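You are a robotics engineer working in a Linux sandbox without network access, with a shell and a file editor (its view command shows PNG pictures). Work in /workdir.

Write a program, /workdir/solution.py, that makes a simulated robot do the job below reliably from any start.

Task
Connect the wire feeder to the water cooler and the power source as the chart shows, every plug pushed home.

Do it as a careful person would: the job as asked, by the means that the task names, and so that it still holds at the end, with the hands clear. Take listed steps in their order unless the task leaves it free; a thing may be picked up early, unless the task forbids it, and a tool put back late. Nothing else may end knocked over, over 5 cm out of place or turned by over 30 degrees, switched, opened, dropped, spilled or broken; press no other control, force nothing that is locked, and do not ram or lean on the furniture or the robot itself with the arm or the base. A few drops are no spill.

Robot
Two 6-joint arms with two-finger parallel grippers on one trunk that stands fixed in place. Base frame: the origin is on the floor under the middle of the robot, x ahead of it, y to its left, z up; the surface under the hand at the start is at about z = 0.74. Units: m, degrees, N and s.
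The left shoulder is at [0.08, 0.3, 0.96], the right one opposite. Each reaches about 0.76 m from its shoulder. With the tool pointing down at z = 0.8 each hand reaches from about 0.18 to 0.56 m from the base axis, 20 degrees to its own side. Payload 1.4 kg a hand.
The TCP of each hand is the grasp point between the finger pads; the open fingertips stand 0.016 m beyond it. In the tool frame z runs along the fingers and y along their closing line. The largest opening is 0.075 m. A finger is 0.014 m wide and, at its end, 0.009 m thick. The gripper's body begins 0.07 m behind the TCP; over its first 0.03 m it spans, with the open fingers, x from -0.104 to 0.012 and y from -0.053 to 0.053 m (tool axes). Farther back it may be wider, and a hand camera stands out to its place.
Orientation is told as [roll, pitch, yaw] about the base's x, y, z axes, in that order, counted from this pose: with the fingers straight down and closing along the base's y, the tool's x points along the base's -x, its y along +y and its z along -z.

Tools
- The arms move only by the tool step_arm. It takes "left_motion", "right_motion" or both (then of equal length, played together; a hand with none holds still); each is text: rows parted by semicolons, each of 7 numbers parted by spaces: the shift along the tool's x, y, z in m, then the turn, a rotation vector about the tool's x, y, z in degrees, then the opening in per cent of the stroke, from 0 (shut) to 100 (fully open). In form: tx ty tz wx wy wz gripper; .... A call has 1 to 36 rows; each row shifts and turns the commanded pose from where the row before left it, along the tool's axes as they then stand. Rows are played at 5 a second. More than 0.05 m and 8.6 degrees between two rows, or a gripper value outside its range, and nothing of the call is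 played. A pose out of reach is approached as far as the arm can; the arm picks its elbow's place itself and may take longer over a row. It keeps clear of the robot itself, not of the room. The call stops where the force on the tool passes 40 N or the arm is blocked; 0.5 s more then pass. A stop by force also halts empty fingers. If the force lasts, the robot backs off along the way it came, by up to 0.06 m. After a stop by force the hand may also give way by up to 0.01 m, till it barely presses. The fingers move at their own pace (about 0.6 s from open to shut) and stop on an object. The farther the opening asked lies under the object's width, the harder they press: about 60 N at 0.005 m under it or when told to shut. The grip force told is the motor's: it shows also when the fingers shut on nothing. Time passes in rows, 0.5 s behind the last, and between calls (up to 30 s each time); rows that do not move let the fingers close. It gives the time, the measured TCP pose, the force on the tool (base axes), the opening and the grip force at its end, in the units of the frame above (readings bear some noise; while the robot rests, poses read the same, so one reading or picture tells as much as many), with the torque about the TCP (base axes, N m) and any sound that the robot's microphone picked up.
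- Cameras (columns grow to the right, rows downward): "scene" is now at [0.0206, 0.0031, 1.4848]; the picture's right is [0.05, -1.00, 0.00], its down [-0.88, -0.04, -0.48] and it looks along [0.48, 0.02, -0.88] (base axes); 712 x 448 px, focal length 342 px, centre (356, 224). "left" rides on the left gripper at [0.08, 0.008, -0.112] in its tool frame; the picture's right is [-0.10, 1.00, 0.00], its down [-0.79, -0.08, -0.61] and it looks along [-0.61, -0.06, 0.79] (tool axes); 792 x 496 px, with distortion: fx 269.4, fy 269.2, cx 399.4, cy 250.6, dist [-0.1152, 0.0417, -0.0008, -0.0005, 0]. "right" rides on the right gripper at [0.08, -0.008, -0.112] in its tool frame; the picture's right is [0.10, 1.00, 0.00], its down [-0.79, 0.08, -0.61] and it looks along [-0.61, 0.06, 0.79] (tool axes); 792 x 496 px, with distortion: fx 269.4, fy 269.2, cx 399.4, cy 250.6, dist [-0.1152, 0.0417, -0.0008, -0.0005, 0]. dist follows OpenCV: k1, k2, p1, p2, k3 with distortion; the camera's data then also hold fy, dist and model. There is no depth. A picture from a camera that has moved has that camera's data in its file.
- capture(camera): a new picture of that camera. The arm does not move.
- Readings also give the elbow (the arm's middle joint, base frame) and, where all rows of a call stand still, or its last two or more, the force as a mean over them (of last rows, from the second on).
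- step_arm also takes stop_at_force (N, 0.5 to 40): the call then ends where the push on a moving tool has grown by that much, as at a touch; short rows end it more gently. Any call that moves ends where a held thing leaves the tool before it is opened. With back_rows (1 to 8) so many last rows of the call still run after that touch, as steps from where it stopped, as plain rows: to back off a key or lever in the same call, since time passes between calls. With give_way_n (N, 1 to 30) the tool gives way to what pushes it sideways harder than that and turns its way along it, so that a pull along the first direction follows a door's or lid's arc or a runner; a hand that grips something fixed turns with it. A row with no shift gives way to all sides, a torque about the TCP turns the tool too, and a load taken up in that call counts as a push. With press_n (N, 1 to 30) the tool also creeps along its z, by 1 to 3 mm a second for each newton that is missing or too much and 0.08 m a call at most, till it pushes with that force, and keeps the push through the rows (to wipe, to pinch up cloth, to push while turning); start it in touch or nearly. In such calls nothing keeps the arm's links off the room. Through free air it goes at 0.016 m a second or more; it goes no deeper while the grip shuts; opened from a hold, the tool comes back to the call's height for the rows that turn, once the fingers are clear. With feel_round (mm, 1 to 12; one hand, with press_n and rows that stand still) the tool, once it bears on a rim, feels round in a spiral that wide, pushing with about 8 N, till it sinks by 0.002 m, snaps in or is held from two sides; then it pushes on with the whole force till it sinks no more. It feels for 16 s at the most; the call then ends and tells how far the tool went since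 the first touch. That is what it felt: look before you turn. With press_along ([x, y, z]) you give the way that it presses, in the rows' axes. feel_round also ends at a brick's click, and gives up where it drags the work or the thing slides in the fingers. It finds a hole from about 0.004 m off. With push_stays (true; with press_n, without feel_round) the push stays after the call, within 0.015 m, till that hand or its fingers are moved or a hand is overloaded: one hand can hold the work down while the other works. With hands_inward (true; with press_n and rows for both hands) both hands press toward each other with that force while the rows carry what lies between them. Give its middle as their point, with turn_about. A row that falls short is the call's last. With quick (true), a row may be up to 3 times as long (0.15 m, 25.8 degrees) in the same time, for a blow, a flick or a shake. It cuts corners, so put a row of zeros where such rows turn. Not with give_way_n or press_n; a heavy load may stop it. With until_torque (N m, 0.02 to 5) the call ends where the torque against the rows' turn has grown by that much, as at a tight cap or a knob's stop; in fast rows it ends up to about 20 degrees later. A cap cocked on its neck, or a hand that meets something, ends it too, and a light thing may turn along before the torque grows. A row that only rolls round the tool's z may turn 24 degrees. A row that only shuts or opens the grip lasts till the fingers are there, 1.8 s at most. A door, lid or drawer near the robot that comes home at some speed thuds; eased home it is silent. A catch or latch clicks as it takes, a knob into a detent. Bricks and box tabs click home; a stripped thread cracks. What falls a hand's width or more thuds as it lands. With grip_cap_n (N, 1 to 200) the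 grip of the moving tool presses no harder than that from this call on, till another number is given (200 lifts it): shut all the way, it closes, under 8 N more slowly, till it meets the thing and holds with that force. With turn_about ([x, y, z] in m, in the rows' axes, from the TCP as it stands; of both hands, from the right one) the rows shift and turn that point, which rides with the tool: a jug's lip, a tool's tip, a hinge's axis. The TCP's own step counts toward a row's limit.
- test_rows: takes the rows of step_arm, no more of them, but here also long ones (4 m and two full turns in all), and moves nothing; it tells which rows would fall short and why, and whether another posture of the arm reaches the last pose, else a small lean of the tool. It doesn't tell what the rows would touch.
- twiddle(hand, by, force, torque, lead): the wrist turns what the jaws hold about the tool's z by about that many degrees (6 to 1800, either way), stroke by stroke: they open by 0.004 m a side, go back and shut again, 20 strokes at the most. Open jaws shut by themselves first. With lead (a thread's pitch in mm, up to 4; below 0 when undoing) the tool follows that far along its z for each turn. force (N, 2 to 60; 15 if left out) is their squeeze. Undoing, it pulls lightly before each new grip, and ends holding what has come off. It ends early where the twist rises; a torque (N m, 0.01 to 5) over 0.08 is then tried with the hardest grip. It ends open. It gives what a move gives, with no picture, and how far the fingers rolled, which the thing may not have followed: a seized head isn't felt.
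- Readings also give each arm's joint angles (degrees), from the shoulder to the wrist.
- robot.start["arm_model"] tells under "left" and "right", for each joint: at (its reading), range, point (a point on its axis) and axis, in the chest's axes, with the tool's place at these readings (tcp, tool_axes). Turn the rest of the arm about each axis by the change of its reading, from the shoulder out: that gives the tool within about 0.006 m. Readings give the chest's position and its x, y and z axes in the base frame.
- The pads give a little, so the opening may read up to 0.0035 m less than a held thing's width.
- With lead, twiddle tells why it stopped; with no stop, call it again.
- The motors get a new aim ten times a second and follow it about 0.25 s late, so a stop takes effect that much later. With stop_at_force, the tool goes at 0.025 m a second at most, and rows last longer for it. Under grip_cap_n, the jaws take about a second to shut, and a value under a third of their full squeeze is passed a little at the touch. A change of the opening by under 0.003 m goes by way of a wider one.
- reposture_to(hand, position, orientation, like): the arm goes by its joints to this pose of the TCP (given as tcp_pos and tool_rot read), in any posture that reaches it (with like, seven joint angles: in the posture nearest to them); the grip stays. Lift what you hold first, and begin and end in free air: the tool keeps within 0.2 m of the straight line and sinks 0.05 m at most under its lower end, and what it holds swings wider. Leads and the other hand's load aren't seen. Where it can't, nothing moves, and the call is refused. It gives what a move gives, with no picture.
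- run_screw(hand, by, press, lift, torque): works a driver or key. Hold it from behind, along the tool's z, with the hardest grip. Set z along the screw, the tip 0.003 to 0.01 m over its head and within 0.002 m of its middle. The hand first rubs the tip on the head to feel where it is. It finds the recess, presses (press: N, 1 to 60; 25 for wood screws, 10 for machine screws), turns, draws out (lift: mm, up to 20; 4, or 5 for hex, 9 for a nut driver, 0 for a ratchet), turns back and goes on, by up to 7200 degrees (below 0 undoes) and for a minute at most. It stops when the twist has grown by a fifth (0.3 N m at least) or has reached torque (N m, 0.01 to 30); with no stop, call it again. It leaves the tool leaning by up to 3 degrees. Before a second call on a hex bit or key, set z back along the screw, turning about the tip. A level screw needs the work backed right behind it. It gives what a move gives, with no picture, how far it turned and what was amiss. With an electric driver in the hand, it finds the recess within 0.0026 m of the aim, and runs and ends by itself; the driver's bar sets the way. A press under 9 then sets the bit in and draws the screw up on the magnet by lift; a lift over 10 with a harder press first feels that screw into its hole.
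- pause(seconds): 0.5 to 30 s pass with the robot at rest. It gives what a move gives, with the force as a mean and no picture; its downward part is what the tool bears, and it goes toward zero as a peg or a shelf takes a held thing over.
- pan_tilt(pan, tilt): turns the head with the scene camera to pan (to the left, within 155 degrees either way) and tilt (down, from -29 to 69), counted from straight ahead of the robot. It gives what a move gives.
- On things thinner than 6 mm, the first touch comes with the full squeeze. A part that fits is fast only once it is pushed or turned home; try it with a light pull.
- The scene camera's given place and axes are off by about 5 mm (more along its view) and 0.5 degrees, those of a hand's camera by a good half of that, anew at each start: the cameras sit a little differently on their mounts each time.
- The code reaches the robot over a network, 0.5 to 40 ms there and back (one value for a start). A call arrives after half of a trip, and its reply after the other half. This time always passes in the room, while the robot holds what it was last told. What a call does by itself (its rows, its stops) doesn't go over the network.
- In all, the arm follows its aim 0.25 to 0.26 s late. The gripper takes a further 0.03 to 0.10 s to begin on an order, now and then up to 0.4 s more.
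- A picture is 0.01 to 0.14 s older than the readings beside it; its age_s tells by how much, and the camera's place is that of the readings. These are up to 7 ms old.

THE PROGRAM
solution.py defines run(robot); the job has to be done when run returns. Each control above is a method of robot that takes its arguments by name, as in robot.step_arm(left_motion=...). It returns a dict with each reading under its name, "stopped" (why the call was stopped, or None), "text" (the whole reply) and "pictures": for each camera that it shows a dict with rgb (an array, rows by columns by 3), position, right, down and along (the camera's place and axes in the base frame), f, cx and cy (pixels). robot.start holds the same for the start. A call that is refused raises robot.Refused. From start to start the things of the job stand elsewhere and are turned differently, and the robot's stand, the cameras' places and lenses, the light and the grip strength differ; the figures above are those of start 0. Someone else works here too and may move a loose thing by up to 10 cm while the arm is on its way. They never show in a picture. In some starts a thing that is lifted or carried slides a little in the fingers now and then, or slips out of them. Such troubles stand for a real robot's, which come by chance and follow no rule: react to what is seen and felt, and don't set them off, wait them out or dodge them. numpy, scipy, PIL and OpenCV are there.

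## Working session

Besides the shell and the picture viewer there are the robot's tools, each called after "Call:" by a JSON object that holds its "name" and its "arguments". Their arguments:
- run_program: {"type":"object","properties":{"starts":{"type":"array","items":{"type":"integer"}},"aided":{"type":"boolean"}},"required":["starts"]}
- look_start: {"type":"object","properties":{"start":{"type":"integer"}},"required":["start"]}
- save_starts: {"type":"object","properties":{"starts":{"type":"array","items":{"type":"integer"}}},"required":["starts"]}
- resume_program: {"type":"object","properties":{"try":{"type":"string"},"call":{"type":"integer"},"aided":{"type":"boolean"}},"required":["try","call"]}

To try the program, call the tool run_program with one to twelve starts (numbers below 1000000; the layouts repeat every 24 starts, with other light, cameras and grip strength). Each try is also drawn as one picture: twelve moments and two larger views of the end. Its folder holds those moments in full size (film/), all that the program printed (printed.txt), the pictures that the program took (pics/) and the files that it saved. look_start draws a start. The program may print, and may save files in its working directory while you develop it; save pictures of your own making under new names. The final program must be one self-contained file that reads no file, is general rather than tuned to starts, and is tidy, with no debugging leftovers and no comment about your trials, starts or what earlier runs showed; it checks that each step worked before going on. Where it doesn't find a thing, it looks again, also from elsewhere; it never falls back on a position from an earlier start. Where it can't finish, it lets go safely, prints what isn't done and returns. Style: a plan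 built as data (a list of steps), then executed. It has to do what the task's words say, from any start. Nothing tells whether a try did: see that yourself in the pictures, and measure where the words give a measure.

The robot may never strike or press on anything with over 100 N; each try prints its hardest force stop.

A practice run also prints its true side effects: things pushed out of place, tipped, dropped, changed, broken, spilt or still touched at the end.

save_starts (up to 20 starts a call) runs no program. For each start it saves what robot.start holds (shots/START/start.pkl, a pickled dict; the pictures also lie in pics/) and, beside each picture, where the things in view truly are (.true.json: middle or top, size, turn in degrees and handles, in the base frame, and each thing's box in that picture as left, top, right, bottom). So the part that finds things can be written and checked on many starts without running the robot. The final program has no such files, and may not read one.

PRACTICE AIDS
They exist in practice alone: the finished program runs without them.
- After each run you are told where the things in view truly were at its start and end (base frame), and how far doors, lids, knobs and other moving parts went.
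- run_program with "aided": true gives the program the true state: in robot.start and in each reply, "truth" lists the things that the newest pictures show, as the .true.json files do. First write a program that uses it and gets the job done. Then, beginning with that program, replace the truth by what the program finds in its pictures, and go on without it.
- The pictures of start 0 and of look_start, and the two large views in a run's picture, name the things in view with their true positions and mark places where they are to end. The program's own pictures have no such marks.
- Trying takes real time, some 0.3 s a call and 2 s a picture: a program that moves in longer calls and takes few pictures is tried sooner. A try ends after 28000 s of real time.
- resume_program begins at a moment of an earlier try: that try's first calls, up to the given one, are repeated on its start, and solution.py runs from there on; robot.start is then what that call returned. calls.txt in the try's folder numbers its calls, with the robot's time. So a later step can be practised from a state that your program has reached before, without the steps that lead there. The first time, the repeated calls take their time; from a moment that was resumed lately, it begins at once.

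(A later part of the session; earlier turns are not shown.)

```bash
cd /workdir; ls; ls src dev runs; wc -l src/*.py; cat src/p1_model.py
```

```text
dev
pics
runs
shots
solution.py
src
start0
dev:
__pycache__
ba0.pkl
ba0.py
build.py
c1.pkl
c1.py
c2.pkl
c2.py
cam.py
chart.png
f0.py
f1.py
f2.py
f3.py
f4.py
fixes1.pkl
g.png
grid.py
grid0.png
grid1.png
grid2.png
grid3.png
kin.py
mean_left.png
mean_right.png
mount.pkl
sol.py
t1.py
t2.py
t3.py
t4.py
trk.py
xl.py
zoom.py

runs:
002_start1
004_start1
005_start1
006_start1
007_start1
008_start1
009_start1
010_start1
011_start1
012_start1

src:
p1_model.py
p2_view.py
p3_calib.py
p4_leads.py
  289 src/p1_model.py
  186 src/p2_view.py
  196 src/p3_calib.py
  198 src/p4_leads.py
  869 total
"""Connect the wire feeder to the water cooler and the power source as the chart shows.

The job is a list of steps (see make_plan), one for each plug. Lengths are in metres and angles in
radians. The arms' readings are some degrees off, so every picture of the machines' front panels
also refines a calibration, and all planning is done in the calibrated frame.
"""
from dataclasses import dataclass, field

import cv2
import numpy as np
from scipy.spatial.transform import Rotation

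MM = 1e-3
DEG = np.pi / 180
UP = np.array([0.0, 0.0, 1.0])

# ------------------------------------------------------------------------------ the things

TABLE = 0.74
SOCKET_ROW = TABLE + 0.055

# The chart: each lead joins two sockets, which are ringed in its colour.
CHART = {
    "blue": (("feeder", "IN"), ("cooler", "OUT")),
    "red": (("feeder", "OUT"), ("cooler", "IN")),
    "green": (("feeder", "GAS"), ("power", "GAS")),
    "black": (("feeder", "PLUS"), ("power", "PLUS")),
    "grey": (("feeder", "CTRL"), ("power", "CTRL")),
}


@dataclass
class Design:
    """A machine. Places on its front panel are in mm: to the right of its middle, and above its
    lower row of sockets."""
    width: float
    depth: float
    top: float
    paint: str
    sockets: dict
    screws: tuple
    band: tuple
    prints: tuple = ()
    knobs: tuple = ()


MACHINES = {
    "cooler": Design(0.17, 0.24, 0.94, "blue", {"blue": (-40, 0), "red": (40, 0)},
                     screws=(72, -33, 99.5), band=(-78, 78, 111, 137),
                     prints=tuple((-56, 56, v - 2.3, v + 2.3) for v in (56, 65, 74.2, 83.3, 92.3))),
    "feeder": Design(0.29, 0.27, 0.94, "",
                     {"blue": (-110, 0), "red": (-55, 60), "green": (0, 0), "grey": (55, 60),
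                      "black": (110, 0)},
                     screws=(131, -33, 99), band=(-136.5, 136.5, 110, 136.5)),
    "power": Design(0.20, 0.30, 0.96, "red", {"green": (-62, 0), "grey": (0, 60), "black": (62, 0)},
                    screws=(86, -33, 118), band=(-92, 92, 127.7, 155),
                    prints=((-75.6, -31.4, 95.3, 116.4),), knobs=((56, 103),)),
}
RING_RADIUS = 19.3 * MM


@dataclass
class Lead:
    """A lead and how its plugs are held. The parts of a plug run from its tip backward, each as
    (start, end, radius at the start, radius at the end, look) in mm; the last is the cable."""
    parts: tuple
    radius: float
    pin: float
    hold_at: float
    lean: float

    @property
    def length(self):
        return self.parts[-1][0] * MM

    @property
    def cable_radius(self):
        return self.parts[-1][2] * MM

    @property
    def look(self):
        return self.parts[-1][4]


def hose(colour):
    return Lead(((0, 14, 3.5, 3.5, "brass"), (14, 23, 8.3, 8.3, "brass"), (23, 56, 9, 9, colour),
                 (56, 68, 4.5, 4.5, colour)), 9 * MM, 14 * MM, 53 * MM, 47 * DEG)


LEADS = {
    "blue": hose("blue"),
    "red": hose("red"),
    "green": hose("green"),
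    "grey": Lead(((0, 14, 8.5, 8.5, "steel"), (14, 46, 11.7, 11.7, "light"), (46, 62, 8.5, 6, "dark"),
                  (62, 74, 4.5, 4.5, "light")), 12 * MM, 14 * MM, 50 * MM, 48.5 * DEG),
    "black": Lead(((0, 20, 6, 6, "brass"), (20, 64, 12.5, 12.5, "dark"), (64, 82, 9.7, 6.5, "dark"),
                   (82, 94, 5, 5, "dark")), 13 * MM, 20 * MM, 62 * MM, 46 * DEG),
}
CABLE_LENGTH = 0.444

# ------------------------------------------------------------------------------ geometry


def unit(v):
    return v / np.linalg.norm(v, axis=-1, keepdims=True)


def spin(axis, angle):
    """Rotation matrices about one coordinate axis."""
    angle = np.asarray(angle, float)
    i, j = (axis + 1) % 3, (axis + 2) % 3
    m = np.zeros(angle.shape + (3, 3))
    m[..., axis, axis] = 1
    m[..., i, i] = m[..., j, j] = np.cos(angle)
    m[..., j, i] = np.sin(angle)
    m[..., i, j] = -np.sin(angle)
    return m


def turn(vector):
    return Rotation.from_rotvec(vector).as_matrix()


def turn_vector(matrix):
    return Rotation.from_matrix(matrix).as_rotvec()


def apply(axes, v):
    return (axes @ np.asarray(v, float)[..., None])[..., 0]


def grid(*ranges):
    """All combinations of the given values, one to a row."""
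    return np.stack(np.meshgrid(*ranges, indexing="ij"), -1).reshape(-1, len(ranges))


@dataclass
class Pose:
    """A place and three axes (the matrix's columns), or an array of them."""
    at: np.ndarray
    axes: np.ndarray

    def __matmul__(self, other):
        return Pose(self.at + apply(self.axes, other.at), self.axes @ other.axes)

    def __getitem__(self, index):
        return Pose(self.at[index], self.axes[index])

    def inverse(self):
        back = np.swapaxes(self.axes, -1, -2)
        return Pose(-apply(back, self.at), back)

    def points(self, local):
        return self.at[..., None, :] + np.asarray(local, float) @ np.swapaxes(self.axes, -1, -2)

    def moved(self, shift):
        at = self.at + shift
        return Pose(at, np.broadcast_to(self.axes, at.shape + (3,)))

    def nudged(self, twist):
        """Shifted and turned by six numbers in its own axes."""
        return self @ Pose(np.asarray(twist, float)[..., :3], turn(np.asarray(twist, float)[..., 3:]))

    def toward(self, other, share):
        share = np.asarray(share, float)[..., None]
        return Pose(self.at + share * (other.at - self.at),
                    self.axes @ turn(share * turn_vector(self.axes.T @ other.axes)))

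    @property
    def ahead(self):
        return self.axes[..., 0]

    @property
    def heading(self):
        return np.arctan2(self.axes[..., 1, 0], self.axes[..., 0, 0])


def level(x, y, z, heading):
    x, y, z, heading = np.broadcast_arrays(x, y, z, heading)
    return Pose(np.stack([x, y, z], -1).astype(float), spin(2, heading))


def on_panel(places):
    """Panel places (mm) in the panel's frame, whose x points into the machine."""
    places = np.asarray(places, float) * MM
    return np.stack([0 * places[..., 0], -places[..., 0], places[..., 1]], -1)


def tool_axes(heading, lean, roll=0.0):
    """Fingers down, leaning toward the heading and rolled about it; the jaws close across it."""
    return spin(2, heading) @ spin(0, roll) @ spin(1, np.pi - np.asarray(lean, float))


@dataclass
class Box:
    pose: Pose
    low: tuple
    high: tuple

    def distance(self, points):
        middle, half = np.add(self.high, self.low) / 2, np.subtract(self.high, self.low) / 2
        out = np.abs((points - self.pose.at) @ self.pose.axes - middle) - half
        return np.linalg.norm(np.maximum(out, 0), axis=-1) + np.minimum(out.max(-1), 0)

    def hit_by(self, origin, rays):
        """How far each ray goes before it enters the box (infinite if it misses)."""
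        origin = (origin - self.pose.at) @ self.pose.axes
        rays = rays @ self.pose.axes + 1e-9
        a, b = (self.low - origin) / rays, (self.high - origin) / rays
        enter, leave = np.minimum(a, b).max(-1), np.maximum(a, b).min(-1)
        return np.where((enter < leave) & (enter > 0), enter, np.inf)


# ------------------------------------------------------------------------------ the robot

SIDES = {"left": 1, "right": -1}
STROKE = 0.075
UPPER_ARM, FOREARM, FOREARM_BEND, WRIST_LINK = 0.26405, 0.25224, 13.76 * DEG, 0.0741
WRIST_TO_TCP = np.array([0.0441, 0.0, 0.1662])
JOINT_RANGE = np.array([[-140, 140], [-88, 118], [2, 175], [-88, 88], [2, 178], [-118, 118]]) * DEG
WRIST_STIFFNESS = 20.0
BASE = level(0, 0, 0, 0)
TRUNK = (Box(BASE, (-0.09, -0.44, 0.805), (0.16, 0.44, 0.862)),
         Box(BASE, (-0.12, -0.12, 0.0), (0.10, 0.12, 0.81)),
         Box(BASE, (-0.12, -0.05, 0.86), (0.03, 0.05, 1.40)))

# Balls (x, y, z, radius in mm, tool frame) that fill one finger, from its pad, and the gripper.
FINGER_BALLS = MM * np.array([
    (0, 4, 11, 7), (-2, 7, -10, 9), (-22, 6, -10, 8), (-4, 12, -36, 12), (-28, 12, -36, 12),
    (-50, 8, -34, 9), (-1, 17, -56, 9), (-45, 17, -56, 9), (-70, 8, -47, 8), (-93, 5, -56, 8),
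    (-93, 18, -56, 8)])
GRIPPER_BALLS = MM * np.array(
    [(x, y, -74, 11) for x in (-6, -35, -64, -92) for y in (-43, -15, 15, 43)]
    + [(-88, 0, -92, 16), (-44, 0, -105, 30), (-44, 0, -140, 30), (-44, 0, -175, 30),
       (20, 0, -118, 8), (50, 0, -118, 8), (85, 0, -118, 16)])
WRIST_BALLS = MM * np.array(
    [(x, 22 * np.cos(a), 22 * np.sin(a), 16) for x in (-60, -88) for a in np.arange(6) * np.pi / 3]
    + [(-45, 0, -40, 22), (0, -15, -74, 36), (0, 15, -74, 36)])


def skeleton(side, q):
    """The shoulder, the forearm's frame at the elbow, the wrist's frame and the tool."""
    q1, q2, q3, q4, q5, q6 = np.moveaxis(np.asarray(q, float), -1, 0)
    plane = spin(2, -q1)
    shoulder = np.array([0.06, 0.3 * SIDES[side], 0.96]) + 0.02 * plane[..., 0]
    elbow = Pose(shoulder + UPPER_ARM * (plane @ spin(1, q2))[..., 2], plane @ spin(1, q2 + q3))
    wrist_axes = plane @ spin(1, q2 + q3 + q4)
    wrist = Pose(elbow.at + FOREARM * (plane @ spin(1, q2 + q3 - FOREARM_BEND))[..., 2]
                 + WRIST_LINK * wrist_axes[..., 2], wrist_axes)
    axes = wrist_axes @ spin(0, np.pi / 2 - q5) @ spin(2, -q6)
    return shoulder, elbow, wrist, Pose(wrist.at + axes @ WRIST_TO_TCP, axes)


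def forward(side, q):
    return skeleton(side, q)[-1]


def backward(side, tool):
    """The joint angles for a tool pose, elbow up; not-a-number where it is too far away."""
    wrist = tool.at - tool.axes @ WRIST_TO_TCP - [0.06, 0.3 * SIDES[side], 0.96]
    azimuth = np.arctan2(wrist[..., 1], wrist[..., 0])
    m = spin(2, -azimuth) @ tool.axes
    pitch = np.arctan2(m[..., 0, 2], m[..., 2, 2]) % (2 * np.pi)
    out = np.hypot(wrist[..., 0], wrist[..., 1]) - 0.02 - WRIST_LINK * np.sin(pitch)
    up = wrist[..., 2] - WRIST_LINK * np.cos(pitch)
    with np.errstate(invalid="ignore"):
        bend = np.arccos((out ** 2 + up ** 2 - UPPER_ARM ** 2 - FOREARM ** 2) / (2 * UPPER_ARM * FOREARM))
    q2 = np.arctan2(out, up) - np.arctan2(FOREARM * np.sin(bend), UPPER_ARM + FOREARM * np.cos(bend))
    q3 = bend + FOREARM_BEND
    return np.stack([-azimuth, q2, q3, pitch - q2 - q3, np.pi / 2 + np.arcsin(np.clip(m[..., 1, 2], -1, 1)),
                     -np.arctan2(m[..., 1, 0], m[..., 1, 1])], -1)


def hand_balls(opening):
    finger = FINGER_BALLS + [0, opening / 2, 0, 0]
    return np.vstack([finger, finger * [1, -1, 1, 1], GRIPPER_BALLS])


def arm_balls(side, q, opening):
    """Centres and radii of balls that fill an arm: the hand's first, the upper arm's last."""
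    shoulder, elbow, wrist, tool = skeleton(side, q)
    hand = hand_balls(opening)
    forearm = [(-0.06, 0, z) for z in (0.2, 0.15, 0.1, 0.05)] + [(-0.02, 0, 0)]
    upper = shoulder[..., None, :] + np.array([[0.8], [0.6], [0.4], [0.2]]) * (elbow.at - shoulder)[..., None, :]
    centres = [tool.points(hand[:, :3]), wrist.points(WRIST_BALLS[:, :3]), elbow.points(forearm), upper]
    radii = [hand[:, 3], WRIST_BALLS[:, 3], [0.035, 0.035, 0.038, 0.055, 0.068], [0.04] * 4]
    return np.concatenate(centres, -2), np.concatenate(radii)
```

```bash
cd /workdir; cat src/p2_view.py src/p3_calib.py
```

```text
# ------------------------------------------------------------------------------ pictures

# Corners (mm, tool frame, from the pad) of the two convex pieces of a finger, and of the gripper.
FINGER_PIECES = MM * np.array([
    [(-7, 0, 14), (6, 0, 15), (6, 3, 15), (-7, 3, 14), (-26, 0, -14), (7, 0, -14), (7, 7, -14), (-26, 7, -14)],
    [(-26, 0, -14), (7, 0, -14), (7, 7, -14), (-26, 7, -14), (-55, 0, -56), (9, 0, -56), (9, 26, -56), (-55, 26, -56)]])
GRIPPER_PIECES = MM * np.array([grid((-60, 8), (-46, 46), (-86, -66)), grid((-75, -14), (-32, 32), (-170, -84))])
FINGER_OUTLINE = MM * np.array([(-38.5, 0, -32), (-7, 0, 13.8), (6, 0, 14.6), (6, 2.7, 14.6), (7, 6.9, -13.6),
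                                (7.5, 18.2, -42)])
RANDOM = np.random.default_rng(0)


def sample(image, uv):
    uv = np.asarray(uv, np.float32)
    flat = uv.reshape(-1, 2)
    rows = np.resize(flat, (-(-len(flat) // 1024), 1024, 2))
    out = cv2.remap(image, rows, None, cv2.INTER_LINEAR, borderMode=cv2.BORDER_REPLICATE)
    return out.reshape((-1,) + image.shape[2:])[:len(flat)].reshape(uv.shape[:-1] + image.shape[2:])


def ramp(value, low, high):
    return np.clip((value - low) / (high - low), 0, 1)


def smooth(image, reach):
    small = cv2.resize(image, None, fx=0.25, fy=0.25, interpolation=cv2.INTER_AREA)
    return cv2.resize(cv2.GaussianBlur(small, (0, 0), reach / 4), image.shape[::-1])


def fill_hull(mask, uv, value=1):
    hull = cv2.convexHull(np.rint(np.clip(uv, -4000, 4000) * 16).astype(np.int32))
    cv2.fillConvexPoly(mask, hull, value, cv2.LINE_8, 4)


class View:
    """A picture with its camera's lens and pose (x right, y down, z along the view)."""

    def __init__(self, camera, picture):
        self.camera = camera
        self.rgb = np.asarray(picture["rgb"], np.float32)
        self.size = np.array(self.rgb.shape[1::-1])
        self.focal = np.array([picture["f"], picture.get("fy", picture["f"])])
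        self.centre = np.array([picture["cx"], picture["cy"]]) - 0.5
        self.lens = np.array(picture.get("dist", np.zeros(5)), float)
        axes = np.array([picture["right"], picture["down"], picture["along"]], float).T
        self.read = self.pose = Pose(np.array(picture["position"], float), Rotation.from_matrix(axes).as_matrix())
        self.shade = cv2.GaussianBlur(np.log(self.rgb.min(2) + 25), (0, 0), 0.7)
        self.robot = np.zeros(self.rgb.shape[:2], np.uint8)
        self.looks = {}

    def pixels(self, local):
        """Where points given in the camera's frame fall, and whether that is inside the picture."""
        flat = local[..., :2] / np.maximum(local[..., 2:], 0.005)
        r2 = np.minimum((flat ** 2).sum(-1, keepdims=True), 5)
        k1, k2, p1, p2 = self.lens[:4]
        skew = np.array([p2, p1])
        bent = flat * (1 + k1 * r2 + k2 * r2 ** 2 + 2 * (flat @ skew)[..., None]) + skew * r2
        uv = bent * self.focal + self.centre
        return uv, (local[..., 2] > 0.02) & (uv > 2).all(-1) & (uv < self.size - 3).all(-1)

    def project(self, points):
        return self.pixels((points - self.pose.at) @ self.pose.axes)

    def rays_at(self, uv):
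        matrix = np.array([[self.focal[0], 0, self.centre[0]], [0, self.focal[1], self.centre[1]], [0, 0, 1]])
        flat = cv2.undistortPoints(np.asarray(uv, float).reshape(-1, 1, 2), matrix, self.lens).reshape(uv.shape)
        return np.concatenate([flat, np.ones_like(flat[..., :1])], -1) @ self.pose.axes.T

    def rays(self, step):
        """The direction of every step-th pixel's ray."""
        return self.rays_at(np.dstack(np.meshgrid(*((np.arange(n // step) + 0.5) * step - 0.5 for n in self.size))))

    def enlarged(self, small):
        return cv2.resize(small.astype(np.uint8), tuple(int(n) for n in self.size), interpolation=cv2.INTER_NEAREST)

    def mark_hand(self, mount, opening):
        """Marks the pixels that the camera's own gripper covers."""
        finger = FINGER_PIECES + [0, opening / 2, 0]
        for piece in [*finger, *(finger * [1, -1, 1]), *GRIPPER_PIECES]:
            fill_hull(self.robot, self.pixels((piece - mount.at) @ mount.axes)[0])

    def mark_balls(self, centres, radii):
        local = (centres - self.pose.at) @ self.pose.axes
        for uv, depth, radius in zip(self.pixels(local)[0], local[:, 2], radii):
            if depth > 0.05 and np.abs(uv).max() < 2000:
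                cv2.circle(self.robot, (int(uv[0]), int(uv[1])), int(self.focal[0] * radius / depth), 1, -1)

    def mark_trunk(self):
        rays = self.rays(2)
        self.robot |= self.enlarged(np.any([box.hit_by(self.pose.at, rays) < np.inf for box in TRUNK[:2]], 0))

    def classify(self):
        """For each look a map from 0 to 1, judged against the colour of the wooden bench."""
        logs = np.log(cv2.GaussianBlur(self.rgb, (0, 0), 0.6) + 10)
        tint = np.dstack([logs[..., 0] - logs[..., 1], logs[..., 2] - logs[..., 1], logs[..., 1]])
        rays = self.rays(4)
        ground = self.pose.at + rays * ((TABLE - self.pose.at[2]) / np.minimum(rays[..., 2:], -1e-3))
        near = (np.hypot(ground[..., 0] - 0.3, ground[..., 1]) < 0.55) & (self.robot[2::4, 2::4] == 0)
        bench = tint[2::4, 2::4][near if near.sum() > 200 else self.robot[2::4, 2::4] == 0]
        wood = np.array([0.17, -0.28, 5.0])
        for width in (0.15, 0.1, 0.06):
            close = np.hypot(*(bench - wood)[:, :2].T) < width
            if close.sum() > 20:
                wood = np.median(bench[close], 0)
        red, blue, bright = np.moveaxis(tint - wood.astype(np.float32), -1, 0)
        woody = ramp(np.hypot(red, blue), 0.22, 0.1)
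        reach = self.focal[0] * (0.025 if self.camera == "scene" else 0.06)
        bright = bright - smooth(bright * woody ** 4, reach) / (smooth(woody ** 4, reach) + 0.01)
        cool = blue - red
        plain = ramp(np.hypot(red + 0.16, blue - 0.28), 0.36, 0.24)
        self.looks = {
            "red": ramp(red, 0.2, 0.6) * ramp(blue, -0.55, -0.3),
            "green": ramp(red + 0.5 * blue, -0.15, -0.5) * ramp(red, -0.25, -0.5) * ramp(blue, 0.55, 0.35),
            "blue": ramp(blue - 0.5 * red, 0.55, 1.0) * ramp(red, -0.1, -0.3),
            "brass": ramp(blue, -0.13, -0.42) * ramp(np.abs(red), 0.45, 0.25),
            "light": ramp(cool, 0.12, 0.3) * plain * ramp(bright, -0.45, -0.2),
            "dark": ramp(bright, -0.2, -0.55) * ramp(cool, 0.05, 0.22) * plain,
            "wood": woody * ramp(bright, -0.9, -0.55),
        }
        self.looks["steel"] = np.maximum(ramp(cool, 0.04, 0.25) * plain, 0.3 * self.looks["wood"])
        contrast = self.shade - smooth(self.shade, reach)
        self.looks.update(paper=ramp(contrast, -0.05, 0.2), ink=ramp(contrast, -0.05, -0.4))

    def evidence(self, hidden, doubt):
        """For each look, a map that is positive where a pixel has it and 0 where it is hidden."""
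        return {look: np.where(hidden, np.float32(0), share - doubt) for look, share in self.looks.items()}


def climb(score, starts, spread, rounds=7, keep=12, brood=25):
    """Searches for the highest score, from many starts and then ever closer round the best."""
    crowd = np.atleast_2d(starts)
    for shrink in 0.65 ** np.arange(rounds):
        best = crowd[np.argsort(-score(crowd))[:keep]]
        young = np.repeat(best, brood * keep // len(best), 0)
        crowd = np.vstack([best, young + shrink * RANDOM.normal(size=young.shape) * spread])
    marks = score(crowd)
    return crowd[np.argmax(marks)], marks.max()


def outline(corners, step):
    """Points along a line through the corners, each with a second one a little farther on."""
    points = []
    for a, b in zip(corners[:-1], corners[1:]):
        count = max(1, round(np.linalg.norm(b - a) / step))
        at = a + (np.arange(count)[:, None] + 0.5) / count * (b - a)
        points.append(np.stack([at, at + 0.01 * step * unit(b - a)], 1))
    return np.vstack(points)


def edge_normals(view, edges):
    """The edges' pixels, the normals from their dark side to their bright side, and which are in view."""
    uv, inside = view.pixels(edges)
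    along = unit(uv[:, 1] - uv[:, 0] + 1e-12)
    return uv[:, 0], np.stack([-along[:, 1], along[:, 0]], -1), inside[:, 0]


def fit_edges(view, edges_at, information, x, spans, hidden=None):
    """Finds the x that lays the model edges_at(x) on the picture's edges; x's prior is about zero.

    Returns x, the information on it, and the numbers of edge points that match and that are in view.
    """
    for span in spans:
        uv, normal, usable = edge_normals(view, edges_at(x))
        if hidden is not None:
            usable &= sample(hidden, uv) == 0
        offsets = np.arange(-span - 1, span + 1.01, 0.5)
        profile = sample(view.shade, uv[:, None] + normal[:, None] * offsets[:, None])
        rise, offsets = profile[:, 2:] - profile[:, :-2], offsets[2:-2]
        peak = np.argmax(rise[:, 1:-1] * np.exp(-0.5 * (offsets / span) ** 2), 1)
        before, top, after = (rise[np.arange(len(uv)), peak + k] for k in range(3))
        found = usable & (top > 0.04) & (top >= before) & (top >= after)
        shift = offsets[peak] + 0.25 * (before - after) / np.minimum(before - 2 * top + after, -1e-6)

        def misfit(at):
            return (((view.pixels(edges_at(at)[:, 0])[0] - uv) * normal).sum(1) - shift)[found]

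        error = misfit(x)
        slope = np.stack([(misfit(x + 1e-5 * e) - error) / 1e-5 for e in np.eye(len(x))], 1)
        for _ in range(4):
            weight = 0.5 / (1 + (error / (0.4 * span)) ** 2) ** 2
            total = information + slope.T @ (slope * weight[:, None])
            step = np.linalg.solve(total, -slope.T @ (weight * error) - information @ x)
            x, error = x + step, error + slope @ step
    return x, total, int((np.abs(error) < 0.9).sum()), int(usable.sum())


# ------------------------------------------------------------------------------ machines and calibration


def panel_edges(design):
    """The dark-to-bright edges on a front panel, as pairs of points in the panel's frame."""
    def circle(u, v, radius, count):
        angle = 2 * np.pi * (np.arange(count)[:, None] + [0, 0.01]) / count
        return on_panel(np.stack([u + radius * np.cos(angle), v + radius * np.sin(angle)], -1))

    def line(*corners):
        return outline(on_panel(corners), 8 * MM)

    across, low, high = design.screws
    edges = [circle(u, v, RING_RADIUS / MM, 24) for u, v in design.sockets.values()]
    edges += [circle(u, v, 3.3, 8) for u in (-across, across) for v in (low, high)]
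    edges += [line((a, c), (b, c), (b, d), (a, d), (a, c)) for a, b, c, d in design.prints]
    a, b, c, _ = design.band
    edges.append(line((a, c), (b, c)))
    if design.paint:
        edges.append(line((a, c), (b, c), (b, -39), (a, -39), (a, c))[round((b - a) / 8):])
    return np.vstack(edges)


def panel_probes(design, from_above):
    """Points on a machine, in its panel's frame, by the look that they have."""
    probes = {look: [] for look in ("blue", "red", "green", "ink", "paper")}
    for colour, place in design.sockets.items():
        if colour != "grey":
            probes[colour if colour != "black" else "ink"] += list(on_panel(place + grid((-9, 9), (-9, 9))))
    a, b, c, d = design.band
    probes["ink"] += list(on_panel(grid(np.linspace(a + 6, b - 6, 6), [c + 3, d - 3])))
    probes["paper"] += list(on_panel(grid(np.linspace(a + 15, b - 15, 5), [-29])))
    probes["paper"] += list(on_panel(grid([a + 8, b - 8], [30, 70])))
    if from_above and design.paint:
        half = design.width / 2 - 0.02
        probes[design.paint] += list(grid((0.02, 0.08, 0.14), (-half, half), [design.top - SOCKET_ROW]))
    return {look: np.array(points) for look, points in probes.items() if points}


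EDGES = {name: panel_edges(design) for name, design in MACHINES.items()}


def machine_match(view, name, evidence, panels):
    """How much the picture looks like a machine with its panel at these poses in the camera's frame."""
    total = 0
    for look, points in panel_probes(MACHINES[name], view.camera == "scene").items():
        uv, inside = view.pixels(panels.points(points))
        total = total + (sample(evidence[look], uv) * inside).sum(-1)
    return total


class Calibration:
    """A Kalman filter for the machines' places and for the errors of the cameras and the joints."""

    SLOTS = {"cooler": slice(0, 3), "feeder": slice(3, 6), "power": slice(6, 9), "scene": slice(9, 15),
             "left": slice(15, 24), "right": slice(24, 33)}
    MACHINE_SPREAD = [0.02, 0.02, 5 * DEG]
    SCENE_SPREAD = [0.004, 0.004, 0.008, 0.6 * DEG, 0.6 * DEG, 0.6 * DEG]
    ARM_SPREAD = [1.2 * DEG, 1.2 * DEG, 1.5 * DEG, 5 * DEG, 2.5 * DEG, 2.5 * DEG, 0.003, 0.003, 0.003]
    PICTURE_SPREAD = [0.0012] * 3 + [0.35 * DEG] * 3
    MOUNT_SPREAD = np.array([0.003, 0.003, 0.005, 0.2 * DEG, 0.2 * DEG, 0.2 * DEG])

    def __init__(self, mounts):
        self.told_mount, self.mount = dict(mounts), dict(mounts)
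        self.state = np.zeros(33)
        self.covariance = np.diag(np.square(self.MACHINE_SPREAD * 3 + self.SCENE_SPREAD + self.ARM_SPREAD * 2))

    def panel(self, name, state=None):
        x, y, heading = (self.state if state is None else state)[self.SLOTS[name]]
        return level(x, y, SOCKET_ROW, heading)

    def socket(self, name, colour):
        """The socket's mouth; x points into it."""
        return self.panel(name) @ Pose(on_panel(MACHINES[name].sockets[colour]), np.eye(3))

    def true_tool(self, side, read, state=None):
        error = (self.state if state is None else state)[self.SLOTS[side]]
        return forward(side, backward(side, read) + error[:6]).moved(error[6:])

    def joints(self, side, tool):
        return backward(side, tool.moved(-self.state[self.SLOTS[side]][6:]))

    def read_joints(self, side, q):
        return q - self.state[self.SLOTS[side]][:6]

    def tool(self, side, q):
        return forward(side, q).moved(self.state[self.SLOTS[side]][6:])

    def balls(self, side, q, opening):
        centres, radii = arm_balls(side, q, opening)
        return centres + self.state[self.SLOTS[side]][6:], radii

    def camera(self, view, state=None):
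        side = view.camera
        if side == "scene":
            return view.read.nudged((self.state if state is None else state)[self.SLOTS[side]])
        return self.true_tool(side, view.read @ self.told_mount[side].inverse(), state) @ self.mount[side]

    def fit_mount(self, view, opening):
        """Finds where a hand's camera really sits from the outline of its open fingers."""
        finger = outline(FINGER_OUTLINE + [0, opening / 2, 0], 3.5 * MM)
        edges = np.vstack([finger[:, ::-1], finger * [1, -1, 1]])
        told = self.told_mount[view.camera]

        def edges_at(x):
            mount = told.nudged(x)
            return (edges - mount.at) @ mount.axes

        fits = [fit_edges(view, edges_at, np.diag(self.MOUNT_SPREAD ** -2), np.r_[x, y, 0, 0, 0, 0], (8, 6, 4, 3, 2))
                for x, y in grid((-0.002, 0.002), (-0.002, 0.002))]
        x, _, matched, _ = max(fits, key=lambda fit: fit[2])
        if matched > 0.6 * len(edges):
            self.mount[view.camera] = told.nudged(x)
        return matched > 0.6 * len(edges)

    def find_machines(self, view):
        """Looks for the feeder all over the head camera's picture, then for a machine at each side of it."""
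        evidence = view.evidence(view.robot, 0.2)
        into_camera = view.pose.inverse()

        def find(name, starts):
            def score(x):
                return machine_match(view, name, evidence, into_camera @ level(x[:, 0], x[:, 1], SOCKET_ROW, x[:, 2]))
            self.state[self.SLOTS[name]], match = climb(score, starts, [0.008, 0.008, 3 * DEG])
            return match

        matches = [find("feeder", grid(np.arange(0.2, 0.75, 0.012), np.arange(-0.55, 0.55, 0.015),
                                       np.arange(-60, 61, 8) * DEG))]
        feeder = self.panel("feeder")
        for name, way in (("cooler", 1), ("power", -1)):
            apart = (MACHINES["feeder"].width + MACHINES[name].width) / 2
            near = grid(np.arange(-0.1, 0.1, 0.008), way * (apart + np.arange(0, 0.16, 0.008)),
                        np.arange(-20, 21, 4) * DEG)
            places = feeder.points(near * [1, 1, 0])
            matches.append(find(name, np.column_stack([places[:, :2], near[:, 2] + feeder.heading])))
        return min(matches) > 6

    def update(self, view, hidden, wide=False):
        """Fits the panels in a picture. On success the picture's pose and the calibration are corrected."""
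        spread = np.array(self.PICTURE_SPREAD) * (0.3 if view.camera == "scene" else 1)
        prior = np.diag(np.r_[np.zeros(33), spread ** 2])
        prior[:33, :33] = self.covariance
        view.pose = self.camera(view)
        shown = {}
        for name, edges in EDGES.items():
            panel = self.panel(name)
            facing = unit(panel.points(edges[:, 0]) - view.pose.at) @ panel.ahead > 0.2
            shown[name] = edges[facing & (view.project(panel.points(edges[:, 0]))[1] | wide)]
        if sum(len(edges) for edges in shown.values()) < 40:
            return False

        def camera_at(x):
            return self.camera(view, self.state + x[:33]).nudged(x[33:])

        def edges_at(x):
            back = camera_at(x).inverse()
            return np.vstack([(back @ self.panel(name, self.state + x[:33])).points(edges)
                              for name, edges in shown.items()])

        start = self.rough_fit(view, camera_at, prior) if wide else np.zeros(39)
        spans = (4, 3, 3, 2, 2) if view.camera == "scene" else (10, 8, 6, 4, 3, 2, 2)
        x, information, matched, visible = fit_edges(view, edges_at, np.linalg.inv(prior), start, spans, hidden)
        if matched < max(30, 0.4 * visible) or x @ np.linalg.solve(prior, x) > 60:
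            return False
        view.pose = camera_at(x)
        self.state = self.state + x[:33]
        self.covariance = np.linalg.inv(information)[:33, :33] + np.diag([0.0003 ** 2] * 33)
        return True

    def rough_fit(self, view, camera_at, prior):
        """A first guess for update from the panels' colours, while the joints' errors are still unknown."""
        back = view.pose.inverse()
        changes = [back @ camera_at(1e-5 * e) for e in np.eye(39)]
        slope = np.array([np.r_[change.at, turn_vector(change.axes)] for change in changes]).T / 1e-5
        root = np.linalg.cholesky(slope @ prior @ slope.T)
        evidence = view.evidence(view.robot, 0.2)

        def score(x):
            cameras = view.pose.nudged(x @ root.T).inverse()
            return (sum(machine_match(view, name, evidence, cameras @ self.panel(name)) for name in MACHINES)
                    - 0.3 * (x ** 2).sum(1))

        best, _ = climb(score, 1.3 * RANDOM.normal(size=(3000, 6)), 0.35, rounds=9, brood=40)
        return prior @ slope.T @ np.linalg.solve(root.T, best)

    def machine_boxes(self):
        boxes = []
        for name, design in MACHINES.items():
            panel, half, top = self.panel(name), design.width / 2, design.top - SOCKET_ROW
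            boxes.append(Box(panel, (0, -half, -0.1), (design.depth, half, top)))
            boxes.append(Box(panel, (0.04, -0.015, top), (design.depth - 0.04, 0.015, top + 0.045)))
            for knob in on_panel(design.knobs) if design.knobs else ():
                boxes.append(Box(panel, knob - [0.022, 0.017, 0.017], knob + [0, 0.017, 0.017]))
        return boxes
```

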